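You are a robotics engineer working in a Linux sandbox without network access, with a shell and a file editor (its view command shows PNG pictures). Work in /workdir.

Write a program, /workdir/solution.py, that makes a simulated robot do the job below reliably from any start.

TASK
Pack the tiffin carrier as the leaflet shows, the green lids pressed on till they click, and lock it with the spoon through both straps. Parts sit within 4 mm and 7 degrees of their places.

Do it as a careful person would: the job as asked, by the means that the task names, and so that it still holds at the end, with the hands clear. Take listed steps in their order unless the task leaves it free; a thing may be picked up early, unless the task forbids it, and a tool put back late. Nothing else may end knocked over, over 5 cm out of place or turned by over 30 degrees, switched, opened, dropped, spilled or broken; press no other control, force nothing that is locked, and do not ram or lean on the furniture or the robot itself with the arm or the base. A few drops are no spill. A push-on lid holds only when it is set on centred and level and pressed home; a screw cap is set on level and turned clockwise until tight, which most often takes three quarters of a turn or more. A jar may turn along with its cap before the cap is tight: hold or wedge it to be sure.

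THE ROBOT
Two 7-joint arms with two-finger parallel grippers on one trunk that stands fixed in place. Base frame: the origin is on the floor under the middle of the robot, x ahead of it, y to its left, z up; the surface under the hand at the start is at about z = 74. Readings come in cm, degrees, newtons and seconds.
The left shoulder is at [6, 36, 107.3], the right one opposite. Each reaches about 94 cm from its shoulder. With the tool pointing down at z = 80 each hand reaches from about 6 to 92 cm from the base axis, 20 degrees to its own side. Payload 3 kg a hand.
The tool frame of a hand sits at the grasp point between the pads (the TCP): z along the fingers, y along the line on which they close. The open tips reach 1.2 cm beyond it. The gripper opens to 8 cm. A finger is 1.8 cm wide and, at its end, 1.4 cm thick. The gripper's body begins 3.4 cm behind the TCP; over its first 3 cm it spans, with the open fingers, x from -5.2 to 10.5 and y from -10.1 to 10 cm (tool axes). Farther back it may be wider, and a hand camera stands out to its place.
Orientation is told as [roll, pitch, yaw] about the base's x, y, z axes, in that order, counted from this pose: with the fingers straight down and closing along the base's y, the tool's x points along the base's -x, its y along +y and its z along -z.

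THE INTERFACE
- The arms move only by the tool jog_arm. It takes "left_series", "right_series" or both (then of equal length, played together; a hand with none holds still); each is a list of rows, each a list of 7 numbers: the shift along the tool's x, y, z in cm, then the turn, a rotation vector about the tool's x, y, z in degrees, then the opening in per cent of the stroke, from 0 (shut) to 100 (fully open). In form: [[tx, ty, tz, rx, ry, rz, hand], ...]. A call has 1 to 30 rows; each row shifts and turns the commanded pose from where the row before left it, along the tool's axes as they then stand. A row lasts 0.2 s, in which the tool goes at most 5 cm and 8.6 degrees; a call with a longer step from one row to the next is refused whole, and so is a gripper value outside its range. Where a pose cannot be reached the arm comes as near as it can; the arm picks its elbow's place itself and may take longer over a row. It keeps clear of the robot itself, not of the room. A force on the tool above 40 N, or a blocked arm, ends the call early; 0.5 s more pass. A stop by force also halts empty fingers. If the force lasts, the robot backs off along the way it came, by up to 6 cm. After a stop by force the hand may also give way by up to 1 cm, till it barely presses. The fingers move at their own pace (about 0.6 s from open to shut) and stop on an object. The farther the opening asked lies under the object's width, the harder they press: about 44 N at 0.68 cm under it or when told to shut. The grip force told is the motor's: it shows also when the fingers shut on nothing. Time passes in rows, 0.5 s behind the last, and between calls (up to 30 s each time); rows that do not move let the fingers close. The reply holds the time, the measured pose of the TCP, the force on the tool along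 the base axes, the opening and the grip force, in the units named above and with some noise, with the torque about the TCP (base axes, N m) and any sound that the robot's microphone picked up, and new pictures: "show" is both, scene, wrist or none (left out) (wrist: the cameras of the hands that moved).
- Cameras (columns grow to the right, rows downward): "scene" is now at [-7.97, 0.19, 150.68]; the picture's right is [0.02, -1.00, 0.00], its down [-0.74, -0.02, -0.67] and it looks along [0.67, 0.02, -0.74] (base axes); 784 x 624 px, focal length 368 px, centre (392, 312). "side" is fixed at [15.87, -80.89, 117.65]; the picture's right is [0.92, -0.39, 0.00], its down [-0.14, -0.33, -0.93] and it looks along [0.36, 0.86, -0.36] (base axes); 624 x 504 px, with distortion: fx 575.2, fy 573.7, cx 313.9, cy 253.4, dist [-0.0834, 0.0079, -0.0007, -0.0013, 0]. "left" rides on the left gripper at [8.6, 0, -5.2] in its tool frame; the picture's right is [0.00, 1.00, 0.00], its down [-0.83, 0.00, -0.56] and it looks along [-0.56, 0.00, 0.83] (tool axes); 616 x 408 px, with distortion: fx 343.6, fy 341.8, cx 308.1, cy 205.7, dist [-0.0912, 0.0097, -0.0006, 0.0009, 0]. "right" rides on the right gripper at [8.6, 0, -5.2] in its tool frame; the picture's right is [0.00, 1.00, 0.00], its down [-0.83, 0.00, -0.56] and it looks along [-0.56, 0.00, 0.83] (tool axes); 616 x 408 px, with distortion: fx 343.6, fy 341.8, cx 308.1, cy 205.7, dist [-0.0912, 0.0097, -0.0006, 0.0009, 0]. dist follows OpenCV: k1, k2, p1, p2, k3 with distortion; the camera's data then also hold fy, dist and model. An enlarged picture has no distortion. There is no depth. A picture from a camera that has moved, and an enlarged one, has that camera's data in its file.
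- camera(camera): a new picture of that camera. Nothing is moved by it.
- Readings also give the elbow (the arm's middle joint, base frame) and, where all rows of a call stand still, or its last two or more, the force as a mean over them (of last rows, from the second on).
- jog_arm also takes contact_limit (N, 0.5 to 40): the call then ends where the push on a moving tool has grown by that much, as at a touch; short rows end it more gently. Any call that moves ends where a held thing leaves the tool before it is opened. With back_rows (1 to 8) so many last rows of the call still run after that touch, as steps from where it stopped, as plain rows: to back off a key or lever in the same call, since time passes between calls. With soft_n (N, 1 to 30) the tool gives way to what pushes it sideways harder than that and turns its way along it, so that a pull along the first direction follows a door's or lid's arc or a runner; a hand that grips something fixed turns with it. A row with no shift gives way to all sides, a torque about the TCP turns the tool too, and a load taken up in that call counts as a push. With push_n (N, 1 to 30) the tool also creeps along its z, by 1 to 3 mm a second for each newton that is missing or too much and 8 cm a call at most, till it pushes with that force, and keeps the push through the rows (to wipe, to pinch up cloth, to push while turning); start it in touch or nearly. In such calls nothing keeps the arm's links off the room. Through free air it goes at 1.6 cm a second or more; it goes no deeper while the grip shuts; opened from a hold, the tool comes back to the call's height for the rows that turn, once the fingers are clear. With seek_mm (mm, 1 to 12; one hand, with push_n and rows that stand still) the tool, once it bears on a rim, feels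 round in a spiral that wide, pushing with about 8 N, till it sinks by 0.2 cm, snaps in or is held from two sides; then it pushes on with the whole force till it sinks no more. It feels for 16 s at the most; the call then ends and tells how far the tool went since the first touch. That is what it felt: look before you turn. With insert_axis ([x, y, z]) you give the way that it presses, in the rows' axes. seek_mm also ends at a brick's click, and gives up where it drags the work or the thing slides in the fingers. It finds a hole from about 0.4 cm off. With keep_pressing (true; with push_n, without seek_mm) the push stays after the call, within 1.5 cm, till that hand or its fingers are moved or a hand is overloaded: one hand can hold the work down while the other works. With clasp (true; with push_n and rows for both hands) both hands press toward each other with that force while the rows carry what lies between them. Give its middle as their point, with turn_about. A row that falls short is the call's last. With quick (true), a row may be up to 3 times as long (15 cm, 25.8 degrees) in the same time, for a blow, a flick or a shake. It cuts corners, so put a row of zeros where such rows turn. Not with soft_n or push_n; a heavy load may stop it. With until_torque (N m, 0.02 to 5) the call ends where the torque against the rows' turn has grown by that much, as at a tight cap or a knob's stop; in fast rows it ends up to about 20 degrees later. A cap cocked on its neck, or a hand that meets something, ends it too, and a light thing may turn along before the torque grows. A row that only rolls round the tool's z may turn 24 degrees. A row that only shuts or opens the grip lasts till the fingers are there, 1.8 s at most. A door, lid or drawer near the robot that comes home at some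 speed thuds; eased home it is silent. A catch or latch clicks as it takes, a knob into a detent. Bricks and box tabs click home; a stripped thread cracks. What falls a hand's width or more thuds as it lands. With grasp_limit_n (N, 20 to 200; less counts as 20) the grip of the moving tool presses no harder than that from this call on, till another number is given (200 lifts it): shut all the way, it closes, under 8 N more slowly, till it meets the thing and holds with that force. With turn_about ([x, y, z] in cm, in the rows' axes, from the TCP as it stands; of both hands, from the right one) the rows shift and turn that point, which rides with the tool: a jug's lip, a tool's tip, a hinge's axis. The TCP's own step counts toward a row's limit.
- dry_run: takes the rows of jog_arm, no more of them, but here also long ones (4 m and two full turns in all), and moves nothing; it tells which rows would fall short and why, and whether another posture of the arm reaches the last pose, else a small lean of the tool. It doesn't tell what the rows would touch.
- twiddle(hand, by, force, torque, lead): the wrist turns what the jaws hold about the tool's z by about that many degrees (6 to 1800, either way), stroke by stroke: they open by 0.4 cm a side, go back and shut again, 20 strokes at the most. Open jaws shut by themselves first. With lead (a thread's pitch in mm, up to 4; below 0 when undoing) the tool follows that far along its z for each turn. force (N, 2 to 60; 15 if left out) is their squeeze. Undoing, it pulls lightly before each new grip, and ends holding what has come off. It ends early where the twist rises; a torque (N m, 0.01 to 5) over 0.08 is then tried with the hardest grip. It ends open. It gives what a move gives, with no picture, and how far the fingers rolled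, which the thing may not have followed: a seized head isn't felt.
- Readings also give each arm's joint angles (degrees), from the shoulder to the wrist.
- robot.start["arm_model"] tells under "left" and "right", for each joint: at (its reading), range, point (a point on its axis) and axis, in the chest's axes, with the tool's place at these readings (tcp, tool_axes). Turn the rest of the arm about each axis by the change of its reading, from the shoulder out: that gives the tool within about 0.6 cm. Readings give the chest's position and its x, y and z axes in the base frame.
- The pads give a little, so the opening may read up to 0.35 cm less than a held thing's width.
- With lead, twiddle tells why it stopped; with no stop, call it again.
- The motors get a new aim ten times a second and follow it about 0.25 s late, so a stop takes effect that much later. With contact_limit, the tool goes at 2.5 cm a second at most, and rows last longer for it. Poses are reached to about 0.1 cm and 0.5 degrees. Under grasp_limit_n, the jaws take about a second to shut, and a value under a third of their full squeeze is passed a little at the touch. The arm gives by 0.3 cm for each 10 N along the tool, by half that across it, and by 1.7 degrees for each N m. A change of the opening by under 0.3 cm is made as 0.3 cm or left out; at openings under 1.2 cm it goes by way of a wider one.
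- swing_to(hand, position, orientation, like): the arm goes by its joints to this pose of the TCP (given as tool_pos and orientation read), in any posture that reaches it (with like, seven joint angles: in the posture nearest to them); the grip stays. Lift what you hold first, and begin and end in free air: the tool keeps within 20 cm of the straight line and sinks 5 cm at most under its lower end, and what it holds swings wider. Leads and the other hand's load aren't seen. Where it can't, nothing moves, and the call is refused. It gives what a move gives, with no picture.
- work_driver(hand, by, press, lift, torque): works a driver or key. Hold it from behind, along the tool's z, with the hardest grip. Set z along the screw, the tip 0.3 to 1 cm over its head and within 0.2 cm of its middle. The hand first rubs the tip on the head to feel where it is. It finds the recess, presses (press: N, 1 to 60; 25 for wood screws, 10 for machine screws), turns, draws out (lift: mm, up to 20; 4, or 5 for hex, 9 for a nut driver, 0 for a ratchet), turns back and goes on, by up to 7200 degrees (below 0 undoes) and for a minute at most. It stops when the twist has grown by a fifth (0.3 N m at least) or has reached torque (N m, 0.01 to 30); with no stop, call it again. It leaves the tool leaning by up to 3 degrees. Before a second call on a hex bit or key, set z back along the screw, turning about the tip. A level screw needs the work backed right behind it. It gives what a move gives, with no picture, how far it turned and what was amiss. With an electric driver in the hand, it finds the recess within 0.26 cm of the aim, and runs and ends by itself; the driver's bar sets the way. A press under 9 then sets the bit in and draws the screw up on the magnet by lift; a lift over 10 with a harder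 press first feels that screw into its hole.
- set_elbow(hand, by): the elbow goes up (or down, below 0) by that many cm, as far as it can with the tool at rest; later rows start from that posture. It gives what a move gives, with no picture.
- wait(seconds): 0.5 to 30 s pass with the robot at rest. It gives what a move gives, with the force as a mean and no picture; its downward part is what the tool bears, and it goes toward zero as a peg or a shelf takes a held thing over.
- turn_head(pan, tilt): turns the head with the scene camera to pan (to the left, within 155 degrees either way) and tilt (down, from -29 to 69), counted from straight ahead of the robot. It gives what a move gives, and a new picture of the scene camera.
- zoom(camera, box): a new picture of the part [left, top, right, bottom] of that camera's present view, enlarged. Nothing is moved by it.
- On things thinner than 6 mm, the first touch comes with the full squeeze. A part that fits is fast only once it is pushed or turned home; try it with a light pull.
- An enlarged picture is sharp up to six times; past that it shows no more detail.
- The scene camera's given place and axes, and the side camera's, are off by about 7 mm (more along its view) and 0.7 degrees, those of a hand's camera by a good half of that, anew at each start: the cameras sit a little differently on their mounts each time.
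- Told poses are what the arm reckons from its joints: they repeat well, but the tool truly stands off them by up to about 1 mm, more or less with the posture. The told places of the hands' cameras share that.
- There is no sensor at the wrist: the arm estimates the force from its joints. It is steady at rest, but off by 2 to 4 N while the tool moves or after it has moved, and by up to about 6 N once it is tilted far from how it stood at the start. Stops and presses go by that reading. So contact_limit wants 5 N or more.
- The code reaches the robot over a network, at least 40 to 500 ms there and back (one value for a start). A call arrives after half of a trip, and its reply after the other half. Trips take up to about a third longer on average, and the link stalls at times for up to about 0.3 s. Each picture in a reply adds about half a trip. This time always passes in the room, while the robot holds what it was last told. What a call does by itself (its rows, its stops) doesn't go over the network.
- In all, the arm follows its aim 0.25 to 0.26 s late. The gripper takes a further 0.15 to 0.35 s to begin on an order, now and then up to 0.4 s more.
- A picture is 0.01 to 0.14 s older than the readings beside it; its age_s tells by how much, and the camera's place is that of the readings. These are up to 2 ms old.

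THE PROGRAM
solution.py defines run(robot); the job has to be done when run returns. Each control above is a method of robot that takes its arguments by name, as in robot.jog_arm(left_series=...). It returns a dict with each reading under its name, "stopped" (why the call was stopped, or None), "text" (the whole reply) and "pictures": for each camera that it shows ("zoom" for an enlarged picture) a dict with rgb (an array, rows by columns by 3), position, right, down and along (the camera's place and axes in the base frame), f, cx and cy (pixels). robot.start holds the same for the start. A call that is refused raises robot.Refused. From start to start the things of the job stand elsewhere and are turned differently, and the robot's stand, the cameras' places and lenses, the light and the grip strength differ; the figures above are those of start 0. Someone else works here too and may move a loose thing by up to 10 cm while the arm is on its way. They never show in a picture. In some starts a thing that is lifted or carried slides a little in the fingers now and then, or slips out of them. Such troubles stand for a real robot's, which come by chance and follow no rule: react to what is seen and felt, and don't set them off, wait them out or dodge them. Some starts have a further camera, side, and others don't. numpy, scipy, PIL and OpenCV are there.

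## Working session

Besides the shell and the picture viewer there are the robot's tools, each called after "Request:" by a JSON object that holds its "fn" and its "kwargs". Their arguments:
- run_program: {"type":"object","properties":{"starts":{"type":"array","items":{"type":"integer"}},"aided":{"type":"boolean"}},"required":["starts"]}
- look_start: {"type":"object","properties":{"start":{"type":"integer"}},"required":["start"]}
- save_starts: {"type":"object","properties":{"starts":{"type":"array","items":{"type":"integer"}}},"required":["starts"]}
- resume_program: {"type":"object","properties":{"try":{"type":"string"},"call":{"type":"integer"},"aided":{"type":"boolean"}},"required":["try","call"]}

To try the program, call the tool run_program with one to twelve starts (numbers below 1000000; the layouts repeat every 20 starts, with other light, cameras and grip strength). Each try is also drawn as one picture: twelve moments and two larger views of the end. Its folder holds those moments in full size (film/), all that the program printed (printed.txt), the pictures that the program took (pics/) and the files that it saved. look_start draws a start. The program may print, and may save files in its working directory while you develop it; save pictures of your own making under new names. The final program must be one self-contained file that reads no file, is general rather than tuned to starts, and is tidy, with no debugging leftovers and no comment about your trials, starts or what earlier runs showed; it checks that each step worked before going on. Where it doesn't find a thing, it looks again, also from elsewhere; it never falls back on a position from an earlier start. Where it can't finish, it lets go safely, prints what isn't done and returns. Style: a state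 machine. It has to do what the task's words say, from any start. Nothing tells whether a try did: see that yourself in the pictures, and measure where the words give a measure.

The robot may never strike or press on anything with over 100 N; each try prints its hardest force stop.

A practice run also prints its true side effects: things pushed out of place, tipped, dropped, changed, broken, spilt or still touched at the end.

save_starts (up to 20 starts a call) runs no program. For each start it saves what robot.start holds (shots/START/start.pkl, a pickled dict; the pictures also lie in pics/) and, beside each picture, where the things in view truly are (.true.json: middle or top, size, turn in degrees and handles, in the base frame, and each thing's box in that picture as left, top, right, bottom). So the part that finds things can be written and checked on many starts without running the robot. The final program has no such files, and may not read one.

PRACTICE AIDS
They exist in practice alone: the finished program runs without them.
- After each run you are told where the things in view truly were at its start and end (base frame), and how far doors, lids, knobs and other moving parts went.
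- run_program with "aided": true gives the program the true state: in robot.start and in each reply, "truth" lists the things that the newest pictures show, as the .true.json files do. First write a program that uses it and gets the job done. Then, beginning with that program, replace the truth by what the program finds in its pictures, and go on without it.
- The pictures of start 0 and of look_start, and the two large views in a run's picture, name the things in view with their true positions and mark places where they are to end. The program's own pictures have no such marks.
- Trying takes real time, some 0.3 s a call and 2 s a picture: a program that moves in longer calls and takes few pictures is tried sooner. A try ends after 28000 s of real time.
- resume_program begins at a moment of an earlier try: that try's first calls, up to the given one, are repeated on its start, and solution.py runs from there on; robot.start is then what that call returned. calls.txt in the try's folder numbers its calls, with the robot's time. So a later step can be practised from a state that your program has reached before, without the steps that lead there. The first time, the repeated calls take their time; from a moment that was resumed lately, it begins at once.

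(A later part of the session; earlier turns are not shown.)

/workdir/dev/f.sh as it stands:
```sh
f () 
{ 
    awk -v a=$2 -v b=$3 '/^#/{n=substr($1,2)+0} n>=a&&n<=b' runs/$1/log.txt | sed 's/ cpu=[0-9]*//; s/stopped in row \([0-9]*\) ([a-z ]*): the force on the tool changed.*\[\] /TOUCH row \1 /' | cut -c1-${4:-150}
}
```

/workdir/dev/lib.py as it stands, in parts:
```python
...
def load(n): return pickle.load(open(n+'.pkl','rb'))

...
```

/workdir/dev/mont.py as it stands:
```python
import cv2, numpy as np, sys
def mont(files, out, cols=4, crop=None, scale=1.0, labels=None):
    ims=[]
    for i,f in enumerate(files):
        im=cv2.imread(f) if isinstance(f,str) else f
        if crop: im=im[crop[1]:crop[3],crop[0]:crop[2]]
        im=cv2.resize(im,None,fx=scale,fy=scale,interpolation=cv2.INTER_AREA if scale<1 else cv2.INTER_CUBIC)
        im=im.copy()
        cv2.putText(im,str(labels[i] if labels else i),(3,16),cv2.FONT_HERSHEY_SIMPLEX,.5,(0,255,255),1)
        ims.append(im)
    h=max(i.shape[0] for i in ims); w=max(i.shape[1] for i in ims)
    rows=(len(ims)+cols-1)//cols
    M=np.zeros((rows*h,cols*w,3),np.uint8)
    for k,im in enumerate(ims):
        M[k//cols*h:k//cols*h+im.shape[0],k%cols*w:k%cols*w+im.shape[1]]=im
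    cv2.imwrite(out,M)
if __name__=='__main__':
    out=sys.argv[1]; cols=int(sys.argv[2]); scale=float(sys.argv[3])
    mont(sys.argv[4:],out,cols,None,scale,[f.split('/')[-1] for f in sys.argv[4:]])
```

```bash
cd /workdir && cat src/p2_vision.py; cat dev/wrap.py
```

```text
# ---------------------------------------------------------------- seeing

# Bounds of log(red / green), log(blue / green) and brightness in a white-balanced picture,
# and the margin over which the match fades out.
COLOURS = {
    "steel": ((-0.16, 0.16), (-0.2, 0.2), (0.3, 9.0), 0.1),
    "white": ((-0.08, 0.2), (-0.32, 0.08), (0.45, 9.0), 0.1),
    "cream": ((-0.03, 0.2), (-0.32, -0.05), (0.2, 9.0), 0.035),
    "black": ((-0.25, 0.25), (-0.3, 0.3), (-1.0, 0.36), 0.1),
    "paper": ((-0.16, 0.22), (-0.32, 0.16), (0.2, 9.0), 0.1),
    "red": ((0.2, 9.0), (-0.17, 0.25), (-1.0, 0.6), 0.1),
    "yellow": ((0.0, 0.32), (-9.0, -0.4), (0.25, 9.0), 0.1),
    "lime": ((-0.5, -0.03), (-9.0, -0.35), (0.12, 9.0), 0.1),
    "green": ((-9.0, -0.3), (-1.2, -0.12), (0.12, 9.0), 0.1),
}
DIRECTIONS = 12


class Camera:
    """A pinhole camera: its told pose, the correction of its mount and what is in its way."""

    def __init__(self, told, mount, hiders=(), focal=340.0, size=(616, 408)):
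        self.told, self.mount, self.hiders = told, mount, hiders
        self.focal, self.centre = focal, np.array(size) / 2

    @property
    def pose(self):
        return self.told @ self.mount

    def project(self, points):
        """Pixels and depths of points."""
        local = apply(inverse(self.pose), points)
        depth = np.maximum(local[..., 2], 0.5)
        return local[..., :2] * (self.focal / depth[..., None]) + self.centre, depth

    def sees(self, points, things):
        """Which of the points none of the things hides."""
        seen = np.ones(len(points), bool)
        for thing in (*things, *self.hiders):
            seen[seen] = ~thing.hides(points[seen], self.pose[:3, 3])
        return seen

    def edges(self, thing, others, spacing=3.0):
        """The thing's edges that nothing hides: points, pixels, normals and pixels per cm."""
        eye = self.pose[:3, 3]
        distance = np.linalg.norm(apply(thing.pose, thing.shape.middle) - eye)
        points, directions = thing.shape.edges(apply(inverse(thing.pose), eye),
                                               spacing * distance / self.focal)
        points, directions = apply(thing.pose, points), directions @ thing.pose[:3, :3].T
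        seen = np.linalg.norm(np.cross(directions, unit(points - eye)), axis=1) > 0.12
        seen[seen] = self.sees(points[seen], (thing, *others))
        points, directions = points[seen], directions[seen]
        pixels, depth = self.project(points)
        normals = unit(self.project(points + 0.01 * directions)[0] - pixels)[:, ::-1] * (1, -1)
        slant = -(normals * (pixels - self.centre)).sum(axis=1) / self.focal
        rates = np.c_[normals, slant] @ self.pose[:3, :3].T * (self.focal / depth)[:, None]
        return points, pixels, normals, rates

    def share(self, thing, others):
        """How much of the thing's edges it would see, of those that face it."""
        pixels = self.edges(thing, others, 9.0)[1]
        whole = Camera(self.told, self.mount, (), self.focal).edges(thing, (), 9.0)[1]
        return (np.abs(pixels - self.centre) < self.centre).all(axis=1).sum() / (len(whole) + 1)


class View(Camera):
    """A picture without distortion, with its edges and colours."""

    def __init__(self, picture, mount, hiders=()):
        told = shift(*picture["position"])
        axes = np.array([picture["right"], picture["down"], picture["along"]], float).T
        told[:3, :3] = Rotation.from_matrix(axes).as_matrix()
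        super().__init__(told, mount, hiders, picture["f"])
        self.centre = np.array([picture["cx"], picture["cy"]]) - 0.5
        image = picture["rgb"]
        valid = np.ones(image.shape[:2], np.uint8)
        if "dist" in picture:
            image, valid = self.undistort(picture, valid)
        self.valid = cv2.erode(valid, np.ones((5, 5)), borderValue=0) > 0
        self.rgb = self.balance(cv2.GaussianBlur(np.float32(image), (0, 0), 0.7))
        lab = cv2.cvtColor(np.clip(0.75 * self.rgb, 0, 1), cv2.COLOR_RGB2Lab)
        lab[..., 1:] *= 0.7
        dx, dy = (cv2.Scharr(lab, -1, *order) / 32 for order in ((1, 0), (0, 1)))
        self.tensor = np.dstack([(a * b).sum(axis=2) for a, b in ((dx, dx), (dx, dy), (dy, dy))])
        self.cache = {}

    def undistort(self, picture, valid):
        height, width = valid.shape
        size = int(width * 1.1), int(height * 1.1)
        (cx, cy), f = self.centre, self.focal
        old = np.array([[f, 0, cx], [0, picture["fy"], cy], [0, 0, 1]])
        self.centre = np.array(size) / 2
        new = np.array([[f, 0, self.centre[0]], [0, f, self.centre[1]], [0, 0, 1]])
        maps = cv2.initUndistortRectifyMap(old, np.array(picture["dist"], float), None, new, size,
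                                           cv2.CV_32FC1)
        return (cv2.remap(picture["rgb"], *maps, cv2.INTER_CUBIC, borderMode=cv2.BORDER_REPLICATE),
                cv2.remap(valid, *maps, cv2.INTER_NEAREST))

    def balance(self, image):
        """Scales the colours so that the palest things that are not burnt out come out white."""
        pixels = image[::3, ::3][self.valid[::3, ::3]]
        pixels = pixels[pixels.max(axis=1) < 245]
        pale = pixels.min(axis=1)
        return image / pixels[pale >= np.percentile(pale, 97)].mean(axis=0)

    def index(self, pixels):
        """Rows and columns of pixels; those outside land on the picture's blank border."""
        height, width = self.valid.shape
        return (np.clip(pixels[..., 1] + 0.5, 0, height - 1).astype(int),
                np.clip(pixels[..., 0] + 0.5, 0, width - 1).astype(int))

    def colour(self, name):
        """How well each pixel has that colour, from 0 to 1."""
        if name not in self.cache:
            red, green, blue = cv2.split(cv2.blur(np.maximum(self.rgb, 0.0), (3, 3)) + 0.03)
            values, match = (np.log(red / green), np.log(blue / green), green), np.float32(self.valid)
            *bounds, margin = COLOURS[name]
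            for value, (low, high) in zip(values, bounds):
                match *= np.clip(np.minimum(value - low, high - value) / margin + 1, 0, 1)
            self.cache[name] = match
        return self.cache[name]

    @staticmethod
    def strength(tensor, normal):
        """How clear an edge across the normal is, from 0 to 1, and its contrast."""
        nx, ny = normal
        xx, xy, yy = np.moveaxis(tensor, -1, 0)
        energy = np.maximum(xx * nx * nx + 2 * xy * nx * ny + yy * ny * ny, 0.0)
        contrast = np.sqrt(energy)
        aligned = energy / (xx + yy + 0.05)
        return aligned * aligned * aligned * energy / (energy + 4.0), contrast

    def edge_maps(self, slack):
        """For each direction, the clearest edge within slack pixels."""
        if 0 not in self.cache:
            normals = np.float32(circle(1.0, 0.0, count=2 * DIRECTIONS)[:DIRECTIONS, :2])
            self.cache[0] = [np.uint8(255 * self.strength(self.tensor, n)[0]) for n in normals]
        if slack not in self.cache:
            reach = cv2.getStructuringElement(cv2.MORPH_ELLIPSE, (2 * slack + 1,) * 2)
            self.cache[slack] = np.array([cv2.dilate(m, reach) * self.valid for m in self.cache[0]])
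        return self.cache[slack]

    def peaks(self, pixels, normals, reach):
        """The picture's edges along each normal: their offsets and their clarity."""
        offsets = np.arange(-reach - 1, reach + 1.5, 1.0)
        spots = np.float32(pixels[:, None] + offsets[:, None] * normals[:, None])
        tensor = cv2.remap(self.tensor, spots, None, cv2.INTER_LINEAR)
        clarity, contrast = self.strength(tensor, normals.T[:, :, None])
        before, here, after = contrast[:, :-2], contrast[:, 1:-1], contrast[:, 2:]
        top = (here > before) & (here >= after) & self.valid[self.index(spots[:, 1:-1])]
        fine = 0.5 * (before - after) / np.where(top, before - 2 * here + after, 1.0)
        return offsets[1:-1] + top * fine, top * clarity[:, 1:-1]


class Match:
    """A thing's edges in a view, and the picture's edges near them."""

    def __init__(self, view, thing, others, reach):
        self.view, self.thing, self.others = view, thing, others
        points, pixels, normals, rates = view.edges(thing, others)
        inside = view.valid[view.index(pixels)]
        self.points, self.rates = points[inside], rates[inside]
        self.count = len(self.points)
        self.offsets = self.clarity = np.zeros((0, 1))
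        if self.count:
            self.offsets, self.clarity = view.peaks(pixels[inside], normals[inside], reach)

    def pull(self, moved, spread):
        """Where the nearby edges draw each point, and how surely."""
        weights = self.clarity * np.exp(-0.5 * ((self.offsets - moved[:, None]) / spread) ** 2)
        total = weights.sum(axis=1) + 1e-9
        return (weights * self.offsets).sum(axis=1) / total, np.minimum(total, 1.0)

    def slopes(self, pose):
        """Pixels across each edge per cm and per degree, along and about the pose's axes."""
        arms = np.radians(np.cross(self.points - pose[:3, 3], self.rates))
        return np.c_[self.rates @ pose[:3, :3], arms @ pose[:3, :3]]

    @property
    def quality(self):
        """The share of the edges in sight that the picture shows."""
        return self.pull(np.zeros(self.count), 1.2)[1].sum() / (self.count + 10)

    @property
    def likeness(self):
        """How well the edges and the colours in sight show, from 0 to 1."""
        view, score = self.view, self.quality
        for colour, points in self.thing.shape.colours:
            points = apply(self.thing.pose, points)
            index = view.index(view.project(points)[0])
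            seen = view.valid[index] & view.sees(points, self.others)
            if seen.any():
                score *= 0.4 + 0.6 * view.colour(colour)[index][seen].mean()
        return score


def nudge(twist):
    return shift(*twist[:3]) @ turn(*twist[3:])


def fit(sightings, freedom, others=(), mounts=(), reaches=(6, 3, 2)):
    """Moves things, and corrects camera mounts, till their edges lie on the pictures' edges.

    sightings: (view, thing) pairs. freedom: for each thing that may move, how far it is likely
    to be off along and about its own axes. mounts: (mount, freedom) pairs; a mount is changed
    in place. Returns a Match for each sighting.
    """
    loose = [thing.pose for thing in freedom] + [mount for mount, _ in mounts]
    scale = np.concatenate([*freedom.values(), *(spread for _, spread in mounts)])
    slots = {id(pose): slice(6 * i, 6 * i + 6) for i, pose in enumerate(loose)}
    things = list(dict.fromkeys([thing for _, thing in sightings] + list(others)))
    done = np.zeros(len(scale))
    for reach in (*reaches, None):
        matches = [Match(view, thing, [t for t in things if t is not thing], reach or 3)
                   for view, thing in sightings]
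        if reach is None:
            return matches
        blocks = []
        for match in matches:
            block = np.zeros((match.count, len(scale)))
            if id(match.thing.pose) in slots:
                block[:, slots[id(match.thing.pose)]] = match.slopes(match.thing.pose)
            if id(match.view.mount) in slots:
                block[:, slots[id(match.view.mount)]] = -match.slopes(match.view.pose)
            blocks.append(block * scale)
        step = np.zeros(len(scale))
        for spread in np.geomspace(max(reach / 2, 1.0), max(reach / 6, 0.8), 6):
            left, right = np.eye(len(scale)), -done.copy()
            for match, block in zip(matches, blocks):
                target, weight = match.pull(block @ step, spread)
                weighted = block.T * (weight / (1.0 + spread ** 2))
                left += weighted @ block
                right += weighted @ target
            step = np.linalg.solve(left, right)
        done += step
        for pose in loose:
            pose[:] = pose @ nudge((step * scale)[slots[id(pose)]])


def grid(xs, ys, step):
    xs, ys = np.meshgrid(*(np.arange(low, high + step / 2, step) for low, high in (xs, ys)))
    return np.c_[xs.ravel(), ys.ravel(), np.zeros(xs.size)]


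def colour_score(view, colour, points, offsets=np.zeros((1, 3))):
    """The share of the points that have the colour, with them shifted by each of the offsets."""
    pixels = view.project(points + offsets[:, None])[0]
    return view.colour(colour)[view.index(pixels)].mean(axis=1)


def blobs(view, thing, count=8):
    """Places on the thing's level where a patch of its colour and size shows, the best first."""
    colour, inside, around = thing.shape.blob
    level = thing.pose.copy()
    level[:2, 3] = 0.0
    places = grid((24, 96), (-72, 60), 0.6)
    scores = colour_score(view, colour, apply(level, inside), places)
    places, scores = places[scores > 0.4], scores[scores > 0.4]
    scores *= 1.0 - colour_score(view, colour, apply(level, around), places)
    found = []
    while len(found) < count and scores.max(initial=0.0) > 0.3:
        best = places[scores.argmax()]
        found.append(shift(*best) @ level)
        scores[np.linalg.norm(places - best, axis=1) < 3.5] = 0.0
    return found


def sweep(view, thing, others, radius, yaws=(0.0,)):
    """The pose within radius of the thing's, and turned by one of yaws, that suits the edges best."""
    step = min(radius / 6, 0.6)
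    offsets = grid((-radius, radius), (-radius, radius), step)
    distance = np.linalg.norm(thing.pose[:3, 3] - view.pose[:3, 3])
    maps = view.edge_maps(int(np.clip(round(0.5 * step * view.focal / distance), 1, 6)))
    best, pose = -1.0, thing.pose
    for yaw in yaws:
        turned = thing.at(thing.pose @ turn(z=yaw))
        points, _, normals, _ = view.edges(turned, others)
        few = slice(None, None, len(points) // 160 + 1)
        bins = np.floor(np.arctan2(normals[few, 1], normals[few, 0]) / np.pi * DIRECTIONS)
        pixels = view.project(points[few] + offsets[:, None])[0]
        scores = maps[(bins.astype(int) % DIRECTIONS, *view.index(pixels))].sum(axis=1)
        scores = scores * (1.0 - 0.05 * (offsets ** 2).sum(axis=1) / radius ** 2) / (len(bins) + 3)
        if scores.max() > best:
            best, pose = scores.max(), shift(*offsets[scores.argmax()]) @ turned.pose
    return pose


def standing(thing, slack=0.4, twist=3.0):
    """The freedom of a thing that stands on a known level."""
    return [slack, slack, 0.02, 0.02, 0.02, twist if thing.shape.period else 0.01]


def covers(view, other, thing):
    """Whether the patch that the thing would show is taken up by the other."""
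    patch = apply(thing.pose, thing.shape.blob[1])
    if other.name == "leaflet":
        return other.hides(patch, view.pose[:3, 3]).mean() > 0.7
    outline = cv2.convexHull(np.float32(view.project(other.room[::5])[0]))
    return np.mean([cv2.pointPolygonTest(outline, tuple(pixel), False) > 0
                    for pixel in view.project(patch)[0]]) > 0.7


def refine(view, thing, others, radius=1.0, twist=3.0):
    """Lays a standing thing onto its picture near where it is thought to be."""
    yaws = np.linspace(-twist, twist, 5 + 2 * int(twist / 5)) if thing.shape.period else (0.0,)
    thing.pose = sweep(view, thing, others, radius, yaws)
    if radius > 2.0:
        return refine(view, thing, others)
    return fit([(view, thing)], {thing: standing(thing)}, others, reaches=(5, 3))[0]


def detect(views, thing, others):
    """Things of this one's kind that stand on its level, as (likeness, thing)."""
    shape = thing.shape
    radius = 3.0 if thing.name in (*FIXTURES, "handle", "carrier") else 1.5
    nearby = grid((-radius, radius), (-radius, radius), 0.5)
    found = []
    for view in views:
        for pose in blobs(view, thing):
            seed = thing.at(pose)
            if any(covers(view, other, seed) for other in others if other.name != "carrier"):
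                continue
            yaws = np.arange(0.0, shape.period or 1.0, 5.0) - shape.period / 2
            if thing.name in FIXTURES:
                yaws = np.arange(-24.0, 25.0, 3.0)
            for colour, points in shape.spots:
                yaws = [yaw for yaw in yaws if colour_score(
                    view, colour, apply(pose @ turn(z=yaw), points), nearby).max() > 0.55]
            if len(yaws):
                seed.pose = sweep(view, seed, others, radius, yaws)
                found.append((refine(view, seed, others, 0.8).likeness, seed))
    return found


# ======== dev wrapper ========
import pickle, time, traceback, os, sys
cv2.setNumThreads(1)
_N={'tin tray':'tin tray','lunch tray':'lunch tray','tiffin leaflet':'leaflet','tiffin carrier frame':'carrier','rice tin':'rice tin','small inner plate':'inner plate','empty tiffin tin':'empty tin','tiffin lid':'tiffin lid','tiffin handle':'handle','long locking spoon':'spoon','chutney pot':'chutney pot','small white idli':'idli','green pot lid':'green lid'}
_log=open('log.txt','w',buffering=1); _J={}; _calls=[0,0]; _dump=open('fits.pkl','wb')
def L(*a): print(*a,file=_log)
def r2(x,n=2): return str(np.round(np.asarray(x,float),n).tolist()).replace(' ','')
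def _truth(thing):
    best=None
    for t in _J['job'].link.state.get('truth') or []:
        if _N.get(t['name'])==thing.name:
            c=apply(thing.pose,(7.55,0,0) if thing.name=='spoon' else (0,0,0))
            d=np.r_[c[:2]-t['centre'][:2],thing.pose[2,3]-t['foot_top_z'][0]]
            if best is None or np.linalg.norm(d)<np.linalg.norm(best[0]): best=d,t
    if best is None: return ''
    p=thing.shape.period
    return 'err%s'%r2(best[0])+(' yaw%.1f'%(wrap(2*(yaw_of(thing.pose)-best[1]['yaw']))/2) if p else '')+(' TILT%s'%best[1]['tilt'] if best[1]['tilt'] else '')
def _pack(t): return (t.name,t.pose.copy(),[_pack(p) for p in t.shape.parts] if isinstance(t.shape,Stack) else None)
_call=Link.call
def call(self,control,**a):
    try: r=_call(self,control,**a)
    except Exception as e: L('     REFUSED',control,str(e)[:200]); raise
    _calls[0]+=1
    for p in r.get('pictures',{}).values(): _calls[1]+=1; p['file']='p%d%s'%(_calls[1],a.get('camera','s')[0].upper() if control=='zoom' else a.get('camera','s')[0])
    extra=[l for l in r['text'].split('\n') if l.startswith('heard')]
    if r.get('stopped') or extra:
        s='left' if 'left_series' in a else 'right'
        L('     #%d'%_calls[0],control,(r.get('stopped') or '')[:90],extra,'F',r.get(s+'_wrist_force'),r.get(s+'_tool_pos'))
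    j=_J.get('job')
    if j and j.plan and j.todo and j.arm.load and r.get('truth'):
        h=j.arm.pose; c=apply(j.held.pose,j.held.shape.middle)
        ts=[t for t in r['truth'] if _N.get(t['name'])==j.step.name]
        if ts:
            t=min(ts,key=lambda t:np.linalg.norm(np.array(t['centre'])-c)); now=np.r_[apply(inverse(h),t['centre']),t['tilt'],wrap(2*(t['yaw']-yaw_of(h@DOWN)))/2]
            ref=_J.get('inhand')
            if ref is not None and (np.abs(now-ref)>(.2,.2,.2,6.5 if j.step.name=='chutney pot' else 2.5,5)).any(): L('     #%d SLIDE'%_calls[0],j.step.name,_J['state'],r2(now-ref,1),'w',j.arm.width,'z %.0f'%h[2,3]); ref=None
            if ref is None: _J['inhand']=now
    else: _J['inhand']=None
    return r
Link.call=call
_vi=View.__init__
def vi(self,picture,mount,hiders=()):
    _vi(self,picture,mount,hiders); self.file=picture.get('file')
View.__init__=vi
def _rec(tag,views,thing,others,start,score):
    pickle.dump(dict(tag=tag,state=_J.get('state'),views=[(v.file,v.mount.copy(),[_pack(h) for h in v.hiders]) for v in views],thing=_pack(thing),others=[_pack(o) for o in others],start=start,score=score,truth=_J['job'].link.state.get('truth')),_dump); _dump.flush()
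_refine=refine; _last={}
def refine(view,thing,others,*a,**k):
    m=_refine(view,thing,others,*a,**k); _last.setdefault('m',[]).append(m); return m
_locate=World.locate
def locate(self,view,thing,hiders=()):
    old=thing.pose.copy(); _last['m']=[]; ok=_locate(self,view,thing,hiders); m=next((m for m in _last['m'] if m.thing.pose is thing.pose),None) or max(_last['m'],key=lambda m:m.likeness)
    d=inverse(old)@m.thing.pose
    L('   loc',view.file,thing.name,'L%.2f q%.2f n%d'%(m.likeness,m.quality,m.count),'d',r2(d[:3,3]),round(yaw_of(d),1),_truth(m.thing),'' if ok else 'NOT FOUND')
    _rec('loc',[view],m.thing,m.others,old,m.likeness); return ok
World.locate=locate
_find=World.find
def find(self,views,name,count=1):
    n=len(self.things); _last['det']=[]; _last['m']=[]; ok=_find(self,views,name,count)
    L('   find',views[0].file,name,*[r2(t.pose[:2,3],1)+' '+_truth(t) for t in self.things[n:]],r2(sorted([s for s,_ in _last['det']] or [m.likeness for m in _last['m']])[::-1][:4])); _last['m']=[]; return ok
World.find=find
_detect=detect
def detect(*a):
    _last['det']=_detect(*a); return _last['det']
_ff=fit_free
def fit_free(views,thing,others,starts,*a):
    s,p=_ff(views,thing,others,starts,*a); d=inverse(starts[0])@p
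    L('   free',[v.file for v in views],thing.name,'L%.2f'%s,'d',r2(d[:3,3]),r2(turn_of(d),1),_truth(thing.at(p)))
    _rec('free',views,thing.at(p.copy()),others,starts[0].copy(),s); return s,p
_feel=Arm.feel
def feel(self,goal,*a):
    m=_feel(self,goal,*a); L('   feel %.2f'%m,'miss %.2f'%self.miss(goal),'F',self.reading('wrist_force')); return m
Arm.feel=feel
_grip=Arm.grip
def grip(self,o):
    _grip(self,o); L('   grip',o,self.width,self.reading('gripper_force'),'F',self.reading('wrist_force'))
Arm.grip=grip
_travel=Arm.travel
def travel(self,goal):
    _travel(self,goal)
    if self.miss(goal)>.4 or abs(self.reading('joint angles')[2])>55: L('   travel miss %.2f'%self.miss(goal),r2(goal[:3,3],0),r2(self.reading('joint angles'),0))
Arm.travel=travel
_swing=Arm.swing
def swing(self,goal):
    t=self.link.state['time']; ok=_swing(self,goal); a=self.solve(goal)
    if not ok or np.abs(a-self.reading('joint angles')).max()>12: L('   swing',ok,r2(goal[:3,3],0),a is not None and r2(a,0),r2(self.reading('joint angles'),0),'dt %.0f'%(self.link.state['time']-t))
    return ok
Arm.swing=swing
_bp=best_plan
def best_plan(*a):
    p=_bp(*a)
    if p: L('   plan',p.arm.side,'take %.1f put %.1f'%(p.take,p.put),r2(p.thing.pose[:3,3],1),'yaw',round(yaw_of(p.thing.pose@p.twist)),'place',r2(p.place[:3,3]),round(yaw_of(p.place)))
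    return p
best_plan.__doc__=None
def _state(name):
    f=getattr(Job,name)
    def g(self):
        _J['job']=self; _J['state']=name
        L('#%d t=%.0f cpu=%.0f'%(_calls[0],self.link.state['time'],time.process_time()),name.upper(),self.todo[0].name if self.todo else '')
        if name in('search','unjam','slide','set_aside','recover','back_off','give_up') and self.visits[getattr(self,name)]<3: print(name,self.todo[0].name if self.todo else '','#%d'%_calls[0],end='; ')
        if name=='choose' and not self.visits[self.approach] and (SKIP and len(STEPS)-len(self.todo)>=SKIP): return None
        return f(self)
    setattr(Job,name,g)
SKIP=0
for _n in 'survey calibrate search choose approach grasp lift set_aside carry align lower aim_spoon thread slide unjam release inspect press recover back_off finish give_up'.split():
    if hasattr(Job,_n): _state(_n)
_run=run
def run(robot):
    try: _run(robot)
    except Exception: print(traceback.format_exc()[-900:]); L(traceback.format_exc())
    j=_J['job']; print('t=%.0f cpu=%.0f calls=%d'%(j.link.state['time'],time.process_time(),_calls[0])); _log.close(); _dump.close()
```

```bash
cd /workdir && source dev/f.sh; f 026_start50 418 498 170; ls runs/026_start50
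```

```text
#418 t=890 GRASP idli
   feel -0.02 miss 0.06 F [-0.9, 0.9, 1.0]
   grip 4.75 4.79 0.0 F [-0.8, 0.9, 1.0]
   grip 4.43 4.4 0.1 F [-0.9, 0.9, 1.0]
   grip 4.43 4.4 0.1 F [-0.9, 1.0, 1.0]
   grip 4.7 4.7 0.2 F [-0.9, 1.0, 1.0]
   grip 4.38 4.4 0.0 F [-0.9, 1.0, 1.0]
   grip 4.38 4.4 0.1 F [-0.9, 1.0, 1.0]
   grip 4.65 4.7 0.2 F [-0.9, 1.0, 1.0]
   grip 4.33 4.34 1.2 F [-0.9, 1.0, 0.9]
   grip 4.33 4.34 0.7 F [-0.9, 1.0, 0.8]
   grip 4.6000000000000005 4.65 0.0 F [-0.9, 1.0, 1.0]
   grip 4.28 4.31 1.3 F [-0.8, 0.9, 1.3]
   grip 4.28 4.31 1.9 F [-0.8, 0.9, 1.3]
#433 t=914 LIFT idli
#434 t=916 CARRY idli
     #436 jog_arm  ['heard: thud'] F [-0.2, 0.7, -1.7] [44.98, -1.37, 103.04]
   free ['p83r'] idli L0.03 d [0.0,-0.23,-0.41] [0.0,0.0,0.0] 
#437 t=925 SET_ASIDE idli
   feel -0.04 miss 0.08 F [-0.2, 0.5, -0.9]
   grip 6.0 6.05 0.1 F [-0.2, 0.5, -0.5]
#443 t=945 CHOOSE idli
   plan right take 0.3 put 7.4 [41.9,-42.3,74.4] yaw -90 place [-2.73,0.01,10.2] 0
#443 t=945 APPROACH idli
   loc p84r idli L0.03 q0.08 n45 d [1.38,2.42,-0.02] 0.0  NOT FOUND
   find p84r idli [0.17,0.15,0.15,0.15]
   loc p84r spoon L0.83 q0.83 n160 d [-0.01,0.02,-0.0] 0.0  
   loc p85r idli L0.03 q0.08 n97 d [1.36,2.28,-0.02] 0.0  NOT FOUND
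#448 t=952 CHOOSE idli
#448 t=952 SEARCH idli
   find p86r idli [0.22,0.14,0.08]
   find p87r idli [0.14,0.13,0.1,0.1]
   find p89S idli [43.5,-8.9]  [0.8,0.77,0.76,0.22]
#462 t=969 CHOOSE idli
#462 t=969 SURVEY idli
   find p92s leaflet [76.9,-5.1]  [0.55,0.54,0.27,0.21]
   find p92s lunch tray [44.7,-30.4]  [0.75,0.59,0.57,0.4]
   find p92s tin tray [44.7,22.2]  [0.76,0.76,0.31,0.3]
   find p93S tiffin lid [53.4,32.8]  [0.89,0.89,0.06,0.06]
   find p93S carrier [50.5,-4.3]  [0.57,0.57,0.56,0.56]
   find p93S handle [55.9,-23.9]  [0.65,0.65,0.65,0.65]
   find p93S spoon [33.5,-38.4]  [0.84,0.84,0.47,0.46]
   find p93S idli [43.5,-8.9]  [0.8,0.77,0.77,0.24]
#466 t=969 CHOOSE idli
#466 t=969 SURVEY idli
   find p96s leaflet [76.9,-5.1]  [0.55,0.54,0.26,0.21]
   find p96s lunch tray [44.7,-30.4]  [0.75,0.58,0.56,0.41]
   find p96s tin tray [44.7,22.2]  [0.76,0.75,0.31,0.3]
   find p97S tiffin lid [53.4,32.8]  [0.89,0.89,0.07,0.06]
   find p97S carrier [50.5,-4.3]  [0.56,0.56,0.56,0.56]
   find p97S handle [55.9,-23.9]  [0.65,0.65,0.64,0.64]
   find p97S spoon [33.5,-38.4]  [0.84,0.84,0.51,0.5]
   find p97S idli [43.5,-8.9]  [0.8,0.78,0.77,0.19]
#470 t=969 CHOOSE idli
#470 t=969 SURVEY idli
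   find p100s leaflet [76.9,-5.1]  [0.55,0.55,0.27,0.21]
   find p100s lunch tray [44.7,-30.4]  [0.75,0.59,0.59,0.4]
   find p100s tin tray [44.7,22.2]  [0.76,0.76,0.31,0.3]
   find p101S tiffin lid [53.4,32.8]  [0.89,0.89,0.06,0.06]
   find p101S carrier [50.5,-4.3]  [0.57,0.57,0.56,0.56]
   find p101S handle [55.9,-23.9]  [0.66,0.66,0.64,0.64]
   find p101S spoon [33.5,-38.4]  [0.84,0.84,0.51,0.48]
   find p101S idli [43.5,-8.9]  [0.8,0.77,0.77,0.25]
#474 t=969 CHOOSE idli
#474 t=969 SURVEY idli
   find p104s leaflet [76.9,-5.1]  [0.55,0.55,0.27,0.21]
   find p104s lunch tray [44.7,-30.4]  [0.75,0.59,0.59,0.41]
   find p104s tin tray [44.7,22.2]  [0.77,0.77,0.31,0.29]
   find p105S tiffin lid [53.4,32.8]  [0.89,0.89,0.06,0.06]
   find p105S carrier [50.5,-4.3]  [0.57,0.57,0.56,0.56]
   find p105S handle [55.9,-23.9]  [0.65,0.65,0.64,0.64]
   find p105S spoon [33.5,-38.4]  [0.84,0.84,0.51,0.47]
   find p105S idli [43.5,-8.9]  [0.8,0.77,0.76,0.24]
#478 t=969 CHOOSE idli
#478 t=969 SURVEY idli
   find p108s leaflet [76.9,-5.1]  [0.55,0.54,0.27,0.17]
   find p108s lunch tray [44.7,-30.5]  [0.75,0.59,0.56,0.4]
   find p108s tin tray [44.7,22.2]  [0.76,0.75,0.31,0.3]
   find p109S tiffin lid [53.4,32.8]  [0.89,0.89,0.06,0.06]
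   find p109S carrier [50.5,-4.4]  [0.56,0.56,0.56,0.56]
   find p109S handle [55.9,-23.9]  [0.65,0.65,0.64,0.64]
   find p109S spoon [33.5,-38.4]  [0.84,0.84,0.52,0.51]
   find p109S idli [43.5,-8.9]  [0.8,0.78,0.77,0.21]
#482 t=969 CHOOSE idli
#482 t=969 SURVEY idli
   find p112s leaflet [76.9,-5.1]  [0.55,0.55,0.27,0.21]
   find p112s lunch tray [44.7,-30.4]  [0.75,0.59,0.57,0.4]
   find p112s tin tray [44.7,22.2]  [0.76,0.76,0.31,0.29]
   find p113S tiffin lid [53.4,32.8]  [0.89,0.89,0.06,0.06]
   find p113S carrier [50.5,-4.4]  [0.56,0.56,0.56,0.56]
   find p113S handle [55.9,-23.9]  [0.66,0.66,0.64,0.63]
   find p113S spoon [33.5,-38.4]  [0.84,0.84,0.51,0.48]
   find p113S idli [43.5,-8.9]  [0.8,0.78,0.77,0.23]
#486 t=969 CHOOSE idli
#486 t=969 SURVEY idli
   find p116s leaflet [76.9,-5.1]  [0.55,0.55,0.26,0.2]
   find p116s lunch tray [44.7,-30.4]  [0.75,0.59,0.57,0.41]
   find p116s tin tray [44.7,22.2]  [0.76,0.76,0.31,0.29]
   find p117S tiffin lid [53.4,32.8]  [0.89,0.89,0.06,0.06]
   find p117S carrier [50.5,-4.4]  [0.56,0.56,0.56,0.56]
   find p117S handle [55.9,-23.9]  [0.66,0.66,0.64,0.64]
   find p117S spoon [33.5,-38.4]  [0.84,0.84,0.5,0.49]
   find p117S idli [43.5,-8.9]  [0.8,0.78,0.77,0.25]
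#490 t=969 CHOOSE idli
#490 t=969 SURVEY idli
   find p120s leaflet [76.9,-5.1]  [0.55,0.55,0.27,0.21]
   find p120s lunch tray [44.7,-30.5]  [0.75,0.75,0.6,0.56]
   find p120s tin tray [44.7,22.2]  [0.76,0.75,0.31,0.29]
   find p121S tiffin lid [53.4,32.8]  [0.89,0.89,0.07,0.06]
   find p121S carrier [50.5,-4.4]  [0.56,0.56,0.56,0.56]
   find p121S handle [55.9,-23.9]  [0.65,0.65,0.64,0.64]
   find p121S spoon [33.5,-38.4]  [0.84,0.84,0.5,0.47]
   find p121S idli [43.5,-8.9]  [0.8,0.78,0.77,0.24]
#494 t=969 CHOOSE idli
#494 t=969 SURVEY idli
   find p124s leaflet [76.9,-5.1]  [0.55,0.55,0.25,0.21]
   find p124s lunch tray [44.7,-30.4]  [0.75,0.59,0.56,0.41]
   find p124s tin tray [44.7,22.2]  [0.76,0.76,0.31,0.3]
   find p125S tiffin lid [53.4,32.8]  [0.89,0.89,0.07,0.06]
   find p125S carrier [50.5,-4.4]  [0.56,0.56,0.56,0.56]
   find p125S handle [55.9,-23.9]  [0.66,0.66,0.63,0.63]
   find p125S spoon [33.5,-38.4]  [0.84,0.84,0.52,0.51]
   find p125S idli [43.5,-8.9]  [0.8,0.78,0.77,0.19]
#498 t=969 GIVE_UP idli
calls.txt
film
film.png
fits.pkl
log.txt
pics
printed.txt
solution.py
```

```bash
cd /workdir && source dev/f.sh; grep -n "spoon" runs/026_start46/log.txt | head -12; f 026_start46 505 560 170 | head -50; tail -5 runs/026_start46/calls.txt
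```

```text
13:   find p2S spoon [34.0,-44.0]  [0.82,0.61,0.21,0.2]
28:   find p14S spoon [33.3,-43.3]  [0.81,0.62,0.21,0.2]
116:   loc p36r spoon L0.89 q0.89 n240 d [-0.04,0.0,0.0] 0.1  
266:   loc p74r spoon L0.89 q0.89 n238 d [0.04,-0.03,0.0] 0.0  
300:   loc p82r spoon L0.85 q0.85 n168 d [-0.08,0.03,0.0] 0.0  
383:#518 t=970 cpu=113 CHOOSE spoon
385:#518 t=970 cpu=113 APPROACH spoon
386:   loc p102r spoon L0.88 q0.88 n234 d [0.08,-0.0,0.0] -0.0  
388:   loc p103r spoon L0.89 q0.89 n394 d [-0.01,0.01,-0.01] 0.0  
389:#524 t=982 cpu=114 GRASP spoon
390:#528 t=989 cpu=114 CHOOSE spoon
392:#528 t=989 cpu=114 APPROACH spoon
#508 t=953 LOWER handle
   feel 0.05 miss 0.08 F [1.2, -0.1, -0.8]
     #510 jog_arm TOUCH row 8 F [-0.7, -1.6, -0.8] [53.9, -10.34, 96.13]
   feel 0.28 miss 0.29 F [-0.7, -1.6, -0.8]
#510 t=958 RELEASE handle
   grip 3.0 2.98 0.1 F [-0.5, -1.3, -0.5]
#513 t=964 INSPECT handle
   swing True [54.0,-10.0,103.0] [28.0,1.0,-0.0,123.0,0.0,56.0,8.0] [15.0,1.0,14.0,123.0,-0.0,55.0,8.0] dt 1
   loc p100r carrier L0.58 q0.58 n328 d [-0.0,0.0,0.03] 0.7  
   loc p101r carrier L0.51 q0.51 n526 d [-0.1,-0.0,0.02] -0.1  
   free ['p100r', 'p101r'] handle L0.61 d [0.09,-0.03,-0.07] [-0.3,-0.1,-0.5] 
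#518 t=970 CHOOSE spoon
   plan right take 2.5 put 3.8 [33.3,-43.4,75.3] yaw 90 place [-9.7,0.0,16.78] 0
#518 t=970 APPROACH spoon
   loc p102r spoon L0.88 q0.88 n234 d [0.08,-0.0,0.0] -0.0  
   travel miss 0.10 [33.0,-43.0,84.0] [34.0,-21.0,-66.0,173.0,-52.0,24.0,-72.0]
   loc p103r spoon L0.89 q0.89 n394 d [-0.01,0.01,-0.01] 0.0  
#524 t=982 GRASP spoon
#528 t=989 CHOOSE spoon
   plan right take 4.6 put 3.8 [33.3,-43.3,75.3] yaw 90 place [-9.7,0.0,16.78] 0
#528 t=989 APPROACH spoon
   loc p104r spoon L0.88 q0.88 n234 d [0.01,-0.0,0.01] 0.0  
   travel miss 0.16 [33.0,-43.0,84.0] [34.0,-21.0,-66.0,173.0,-52.0,25.0,-71.0]
   loc p105r spoon L0.89 q0.89 n395 d [0.0,-0.0,-0.01] -0.0  
#533 t=995 GRASP spoon
#537 t=1003 CHOOSE spoon
   plan right take 6.6 put 3.8 [33.3,-43.3,75.3] yaw 90 place [-9.7,0.0,16.78] 0
#537 t=1003 APPROACH spoon
   loc p106r spoon L0.89 q0.89 n234 d [0.0,0.05,0.01] -0.1  
   travel miss 0.13 [33.0,-43.0,84.0] [34.0,-21.0,-66.0,174.0,-52.0,24.0,-71.0]
   loc p107r spoon L0.90 q0.90 n396 d [0.01,-0.05,-0.01] 0.1  
#542 t=1009 GRASP spoon
#546 t=1016 CHOOSE spoon
   plan right take 8.6 put 3.8 [33.3,-43.3,75.3] yaw 90 place [-9.7,0.0,16.78] 0
#546 t=1016 APPROACH spoon
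   loc p108r spoon L0.88 q0.88 n234 d [0.01,-0.02,0.01] -0.0  
   travel miss 0.03 [33.0,-43.0,84.0] [34.0,-21.0,-66.0,173.0,-52.0,24.0,-70.0]
   loc p109r spoon L0.90 q0.90 n394 d [-0.02,0.02,-0.01] 0.0  
#551 t=1023 GRASP spoon
#555 t=1030 CHOOSE spoon
   plan right take 10.5 put 3.8 [33.3,-43.3,75.3] yaw 90 place [-9.7,0.0,16.78] 0
#555 t=1030 APPROACH spoon
   loc p110r spoon L0.88 q0.88 n234 d [0.0,0.0,0.01] 0.1  
   travel miss 0.03 [33.0,-43.0,84.0] [34.0,-21.0,-66.0,173.0,-52.0,25.0,-71.0]
   loc p111r spoon L0.90 q0.90 n394 d [-0.01,-0.02,-0.01] -0.1  
#560 t=1037 GRASP spoon
624 1134.6 s jog_arm
625 1135.6 s jog_arm
626 1136.4 s jog_arm
627 1140.5 s jog_arm
628 1143.4 s swing_to
```

```bash
cd /workdir && cat dev/vis.py | head -60; ls shots | head -50; python3 - <<'E'
import pickle
s=pickle.load(open('shots/6/start.pkl','rb'))
print(s['arm_model']['right'])
E
```

```text
import pickle,glob,time,sys
import numpy as np, cv2
G={}
for f in sorted(glob.glob('/workdir/src/p*.py')): exec(compile(open(f).read(),f,'exec'),G)
globals().update({k:v for k,v in G.items() if not k.startswith('__')})
NAMES={'tin tray':'tin tray','lunch tray':'lunch tray','tiffin leaflet':'leaflet','tiffin carrier frame':'frame','rice tin':'rice tin','small inner plate':'inner plate','empty tiffin tin':'empty tin','tiffin lid':'tiffin lid','tiffin handle':'handle','long locking spoon':'spoon','chutney pot':'chutney pot','small white idli':'idli','green pot lid':'green lid'}
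def true_things(TT):
    out=[]
    for t in TT or []:
        if t['name'] not in NAMES: continue
        n=NAMES[t['name']]; z=t['foot_top_z'][0]
        p=upright((*t['centre'][:2],z),t['yaw'])
        if n=='spoon': p=p@shift(7.6,0,0)@turn(z=180)
        th=Thing(n,p); th.tilt=t['tilt']; out.append(th)
    return out
def draw(view,things,scale=1,others=(),crop=None):
    im=np.uint8(np.clip(view.rgb*200,0,255))[:,:,::-1].copy()
    im=cv2.resize(im,None,fx=scale,fy=scale,interpolation=cv2.INTER_CUBIC); allp=[]
    for t in things:
        m=Match(view,t,[o for o in [*things,*others] if o is not t],3)
        if not m.count: continue
        px=view.project(m.points)[0]; w=m.pull(np.zeros(m.count),1.2)[1]; allp.append(px)
        for p,k in zip(px,w):
            cv2.circle(im,tuple(np.int32(((p+.5)*scale-.5)*16)),14 if scale<2 else 20,(255,80,0) if k>.5 else (0,0,255),-1,cv2.LINE_AA,4)
        cv2.putText(im,'%.2f'%m.quality,tuple(np.int32(px.mean(0)*scale)),0,.5,(0,255,255),1)
    if crop and allp:
        p=np.vstack(allp)*scale; a=np.maximum(p.min(0)-crop,0).astype(int); b=(p.max(0)+crop).astype(int); im=im[a[1]:b[1],a[0]:b[0]]
    return im
sys.path.insert(0,'/workdir/dev')
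from mont import mont
def shots(run): return pickle.load(open(run+'/shots.pkl','rb'))
RUNS=sorted(f[:-10] for f in glob.glob('/workdir/runs/01[23]_*/shots.pkl'))
import json,re,os
from PIL import Image
def picfile(run,name):
    fs=[f for f in sorted(glob.glob(run+'/pics/*.png'),key=lambda f:int(os.path.basename(f).split('_')[0])) if not os.path.basename(f).startswith('000_')]
    return fs[int(re.search(r'\d+',name).group())-1]
def load_pic(f):
    p=json.load(open(f[:-4]+'.json')); p['rgb']=np.array(Image.open(f).convert('RGB')); return p
def unpack(t):
    n,p,parts=t
    sh=Stack([unpack(q) for q in parts]) if parts else {'finger':FINGER,'palm':PALM}.get(n)
    return Thing(n,p.copy(),sh)
def fits(run):
    out=[];f=open(run+'/fits.pkl','rb')
    while True:
        try: out.append(pickle.load(f))
        except Exception: return out
def views_of(run,rec): return [View(load_pic(picfile(run,n)),m,[unpack(h) for h in hs]) for n,m,hs in rec['views']]
0
1
10
11
12
13
14
15
16
17
18
19
2
3
4
5
6
7
8
9
{'at': [-0.15, -18.09, 3.79, 144.5, 1.43, 53.59, 2.66], 'range': [[-164.0, 164.0], [-99.0, 99.0], [-164.0, 164.0], [6.0, 174.0], [-164.0, 164.0], [-33.0, 179.0], [-209.0, 119.0]], 'point': [[6.0, -36.0, 0.0], [6.0, -36.0, 0.0], [-3.81, -35.97, 30.04], [4.01, -35.45, 32.59], [39.76, -33.62, 16.42], [39.76, -33.62, 16.42], [48.54, -33.23, 5.72]], 'axis': [[0.0, 0.0, 1.0], [0.0026, 1.0, 0.0], [-0.3106, 0.0008, 0.9506], [-0.0602, 0.998, -0.0205], [0.8037, 0.0363, -0.594], [-0.0454, 0.999, -0.0004], [-0.0004, -0.0005, -1.0]], 'slides': [False, False, False, False, False, False, False], 'tcp': [48.54, -33.23, -4.28], 'tool_axes': [[-1.0, 0.0009, 0.0004], [0.0009, 1.0, -0.0005], [-0.0004, -0.0005, -1.0]]}
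```

```bash
cd /workdir && ls runs/026_start46/pics | tail -5; sed -n 520,530p runs/026_start46/calls.txt; ls runs/026_start46/film; grep -n "survey\|SURVEY\|plan" runs/026_start43/log.txt | tail -20
```

```text
668_right.png
674_right.json
674_right.png
677_right.json
677_right.png
520 977.5 s swing_to
521 977.6 s camera
522 978.9 s swing_to
523 981.7 s jog_arm
524 981.8 s camera
525 983.5 s jog_arm
526 984.3 s jog_arm
527 985.1 s jog_arm
528 989.2 s jog_arm
529 991.3 s swing_to
530 991.5 s camera
00_0s.png
01_52s.png
02_81s.png
03_139s.png
04_198s.png
05_273s.png
06_417s.png
07_574s.png
08_749s.png
09_878s.png
10_1025s.png
11_1143s.png
137:   plan right take 0.6 put 4.6 [40.2,-34.8,74.4] yaw 90 place [2.51,0.04,5.6] 165
165:   plan right take 0.3 put 4.6 [48.6,-43.3,74.4] yaw -120 place [-2.53,0.18,7.8] 0
200:   plan right take 0.5 put 4.5 [47.9,-34.8,74.4] yaw -60 place [2.52,-0.09,7.8] 180
234:   plan left take 0.2 put 0.0 [37.5,18.9,74.4] yaw -93 place [0.0,0.0,9.6] 0
269:   plan right take 0.0 put 8.0 [43.8,-50.6,74.4] yaw 75 place [2.74,-0.02,10.2] 180
303:   plan right take 0.1 put 8.0 [41.6,-57.2,74.4] yaw -90 place [-2.36,-0.06,10.2] 0
339:   plan left take 0.0 put 0.1 [52.9,18.0,74.4] yaw 0 place [0.19,-0.04,14.2] -15
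366:   plan right take 0.0 put 0.0 [57.2,-39.9,74.4] yaw 77 place [0.0,0.0,16.8] 180
392:#547 t=1121 cpu=110 SURVEY spoon
399:#552 t=1125 cpu=116 SURVEY spoon
406:#556 t=1125 cpu=122 SURVEY spoon
413:#560 t=1125 cpu=128 SURVEY spoon
420:#564 t=1125 cpu=133 SURVEY spoon
427:#568 t=1125 cpu=139 SURVEY spoon
434:#572 t=1125 cpu=144 SURVEY spoon
441:#576 t=1125 cpu=150 SURVEY spoon
448:#580 t=1125 cpu=155 SURVEY spoon
455:#584 t=1125 cpu=160 SURVEY spoon
462:#588 t=1125 cpu=165 SURVEY spoon
469:#592 t=1125 cpu=170 SURVEY spoon
```

```bash
cd /workdir && sed -n 1,32p runs/026_start43/log.txt | cut -c1-150; sed -n 364,408p runs/026_start43/log.txt | cut -c1-150; grep -n "loc.*spoon" runs/026_start43/log.txt
```

```text
#0 t=0 cpu=1 SURVEY rice tin
   find p1s leaflet [75.2,-20.9]  [0.64,0.63,0.38,0.37]
   find p1s lunch tray [45.0,-45.6]  [0.52,0.52,0.51,0.48]
   find p1s tin tray [44.5,10.4]  [0.71,0.71,0.69,0.33]
   find p2S rice tin [36.6,2.5]  [0.82,0.81,0.81,0.8]
   find p2S tiffin lid [53.0,18.3]  [0.81,0.13]
   find p2S chutney pot [40.7,-42.3]  [40.6,-34.8]  [0.72,0.71,0.7,0.68]
   find p2S green lid [49.1,-43.3]  [48.5,-34.8]  [0.73,0.72,0.72,0.72]
   find p2S empty tin [37.4,19.0]  [52.3,1.8]  [0.68,0.59,0.57,0.34]
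   find p2S carrier [69.2,-6.3]  [0.72,0.59,0.57,0.55]
   find p2S inner plate [54.5,-54.7]  [0.81,0.81,0.81,0.4]
   find p2S handle [57.9,-39.8]  [0.73,0.73,0.73,0.73]
   find p2S spoon [65.3,-34.6]  [0.58,0.52,0.48,0.48]
   find p2S idli [44.5,-50.8]  [42.3,-57.5]  [0.74,0.74,0.73,0.67]
#6 t=5 cpu=17 CALIBRATE rice tin
#38 t=83 cpu=19 SURVEY rice tin
   find p13s leaflet [74.6,-21.2]  [0.67,0.62,0.4,0.37]
   find p13s lunch tray [44.5,-45.5]  [0.5,0.47,0.34,0.29]
   find p13s tin tray [44.6,10.3]  [0.67,0.67,0.3,0.24]
   find p14S rice tin [36.6,2.5]  [0.81,0.81,0.8,0.8]
   find p14S tiffin lid [52.9,18.0]  [0.88,0.81,0.07]
   find p14S chutney pot [40.2,-34.6]  [40.2,-42.1]  [0.75,0.74,0.73,0.73]
   find p14S green lid [48.0,-34.6]  [48.6,-43.2]  [0.74,0.73,0.72,0.71]
   find p14S empty tin [37.5,18.9]  [52.1,1.7]  [0.71,0.63,0.61,0.3]
   find p14S carrier [50.1,-17.8]  [0.61,0.61,0.61,0.54]
   find p14S inner plate [53.8,-54.5]  [0.87,0.87,0.87,0.39]
   find p14S handle [57.2,-39.8]  [0.76,0.76,0.76,0.76]
   find p14S spoon [64.6,-33.8]  [0.56,0.54,0.52,0.5]
   find p14S idli [43.9,-50.6]  [41.7,-57.2]  [0.75,0.74,0.72,0.66]
#44 t=89 cpu=35 CHOOSE rice tin
   plan left take 0.1 put 0.0 [36.6,2.5,74.4] yaw -93 place [0.0,0.0,0.4] 0
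#44 t=89 cpu=35 APPROACH rice tin
   free ['p94l', 'p95l'] tiffin lid L0.57 d [-0.09,0.08,-0.11] [0.2,-0.2,0.0] 
#514 t=1052 cpu=102 CHOOSE handle
   plan right take 0.0 put 0.0 [57.2,-39.9,74.4] yaw 77 place [0.0,0.0,16.8] 180
#515 t=1058 cpu=102 APPROACH handle
   loc p96r handle L0.79 q0.81 n183 d [0.15,-0.0,-0.0] -0.1  
   loc p96r carrier L0.68 q0.68 n507 d [0.12,-0.14,0.02] 0.5  
   loc p96r spoon L0.41 q0.51 n199 d [0.14,-1.11,-0.4] 0.0  
   loc p97r handle L0.81 q0.85 n358 d [0.01,0.0,-0.0] 0.1  
#521 t=1070 cpu=104 GRASP handle
   feel -0.02 miss 0.04 F [-0.8, 0.2, 1.1]
   grip 0.0 1.47 42.8 F [-0.9, 0.4, 1.1]
#526 t=1080 cpu=104 LIFT handle
#527 t=1082 cpu=104 CARRY handle
   free ['p98r'] handle L0.64 d [0.04,-0.0,-0.01] [-0.3,-1.1,0.1] 
   loc p98r carrier L0.63 q0.63 n657 d [-0.06,-0.03,-0.02] 0.2  
#530 t=1088 cpu=105 ALIGN handle
   free ['p99r'] handle L0.56 d [0.03,0.02,0.07] [0.3,-0.3,-0.0] 
   loc p99r carrier L0.59 q0.59 n451 d [0.03,-0.03,-0.01] 0.1  
#537 t=1101 cpu=107 LOWER handle
   feel 0.12 miss 0.12 F [1.0, 3.5, 1.1]
   feel 0.13 miss 0.16 F [-0.2, -1.1, 3.9]
#539 t=1107 cpu=107 RELEASE handle
   grip 3.0 2.98 0.1 F [0.6, 0.5, 0.2]
#542 t=1113 cpu=108 INSPECT handle
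   loc p100r carrier L0.59 q0.59 n406 d [-0.02,-0.03,0.01] 0.2  
   loc p101r carrier L0.60 q0.60 n469 d [0.02,0.03,0.01] -0.2  
   free ['p100r', 'p101r'] handle L0.60 d [0.05,0.02,-0.0] [0.0,0.3,-0.2] 
#547 t=1121 cpu=110 CHOOSE spoon
#547 t=1121 cpu=110 SURVEY spoon
   find p102s leaflet [74.6,-21.2]  [0.65,0.62,0.39,0.36]
   find p102s lunch tray [44.6,10.5]  [0.64,0.63,0.63,0.6]
   find p102s tin tray [44.5,-44.5]  [0.79,0.79,0.78,0.35]
   find p103S carrier [50.2,-17.8]  [0.6,0.6,0.6,0.6]
   find p103S spoon [62.7,-2.3]  [0.5,0.49,0.44,0.43]
#552 t=1125 cpu=116 CHOOSE spoon
#552 t=1125 cpu=116 SURVEY spoon
   find p106s leaflet [74.6,-21.1]  [0.65,0.63,0.38,0.35]
   find p106s lunch tray [44.6,10.5]  [0.65,0.64,0.64,0.63]
   find p106s tin tray [44.4,-44.5]  [0.79,0.79,0.77,0.36]
   find p107S carrier [50.2,-17.8]  [0.6,0.6,0.6,0.6]
   find p107S spoon [62.7,-2.6]  [0.5,0.5,0.45,0.43]
#556 t=1125 cpu=122 CHOOSE spoon
#556 t=1125 cpu=122 SURVEY spoon
   find p110s leaflet [74.6,-21.1]  [0.65,0.65,0.63,0.36]
   find p110s lunch tray [44.6,10.5]  [0.65,0.64,0.64,0.63]
370:   loc p96r spoon L0.41 q0.51 n199 d [0.14,-1.11,-0.4] 0.0  
```

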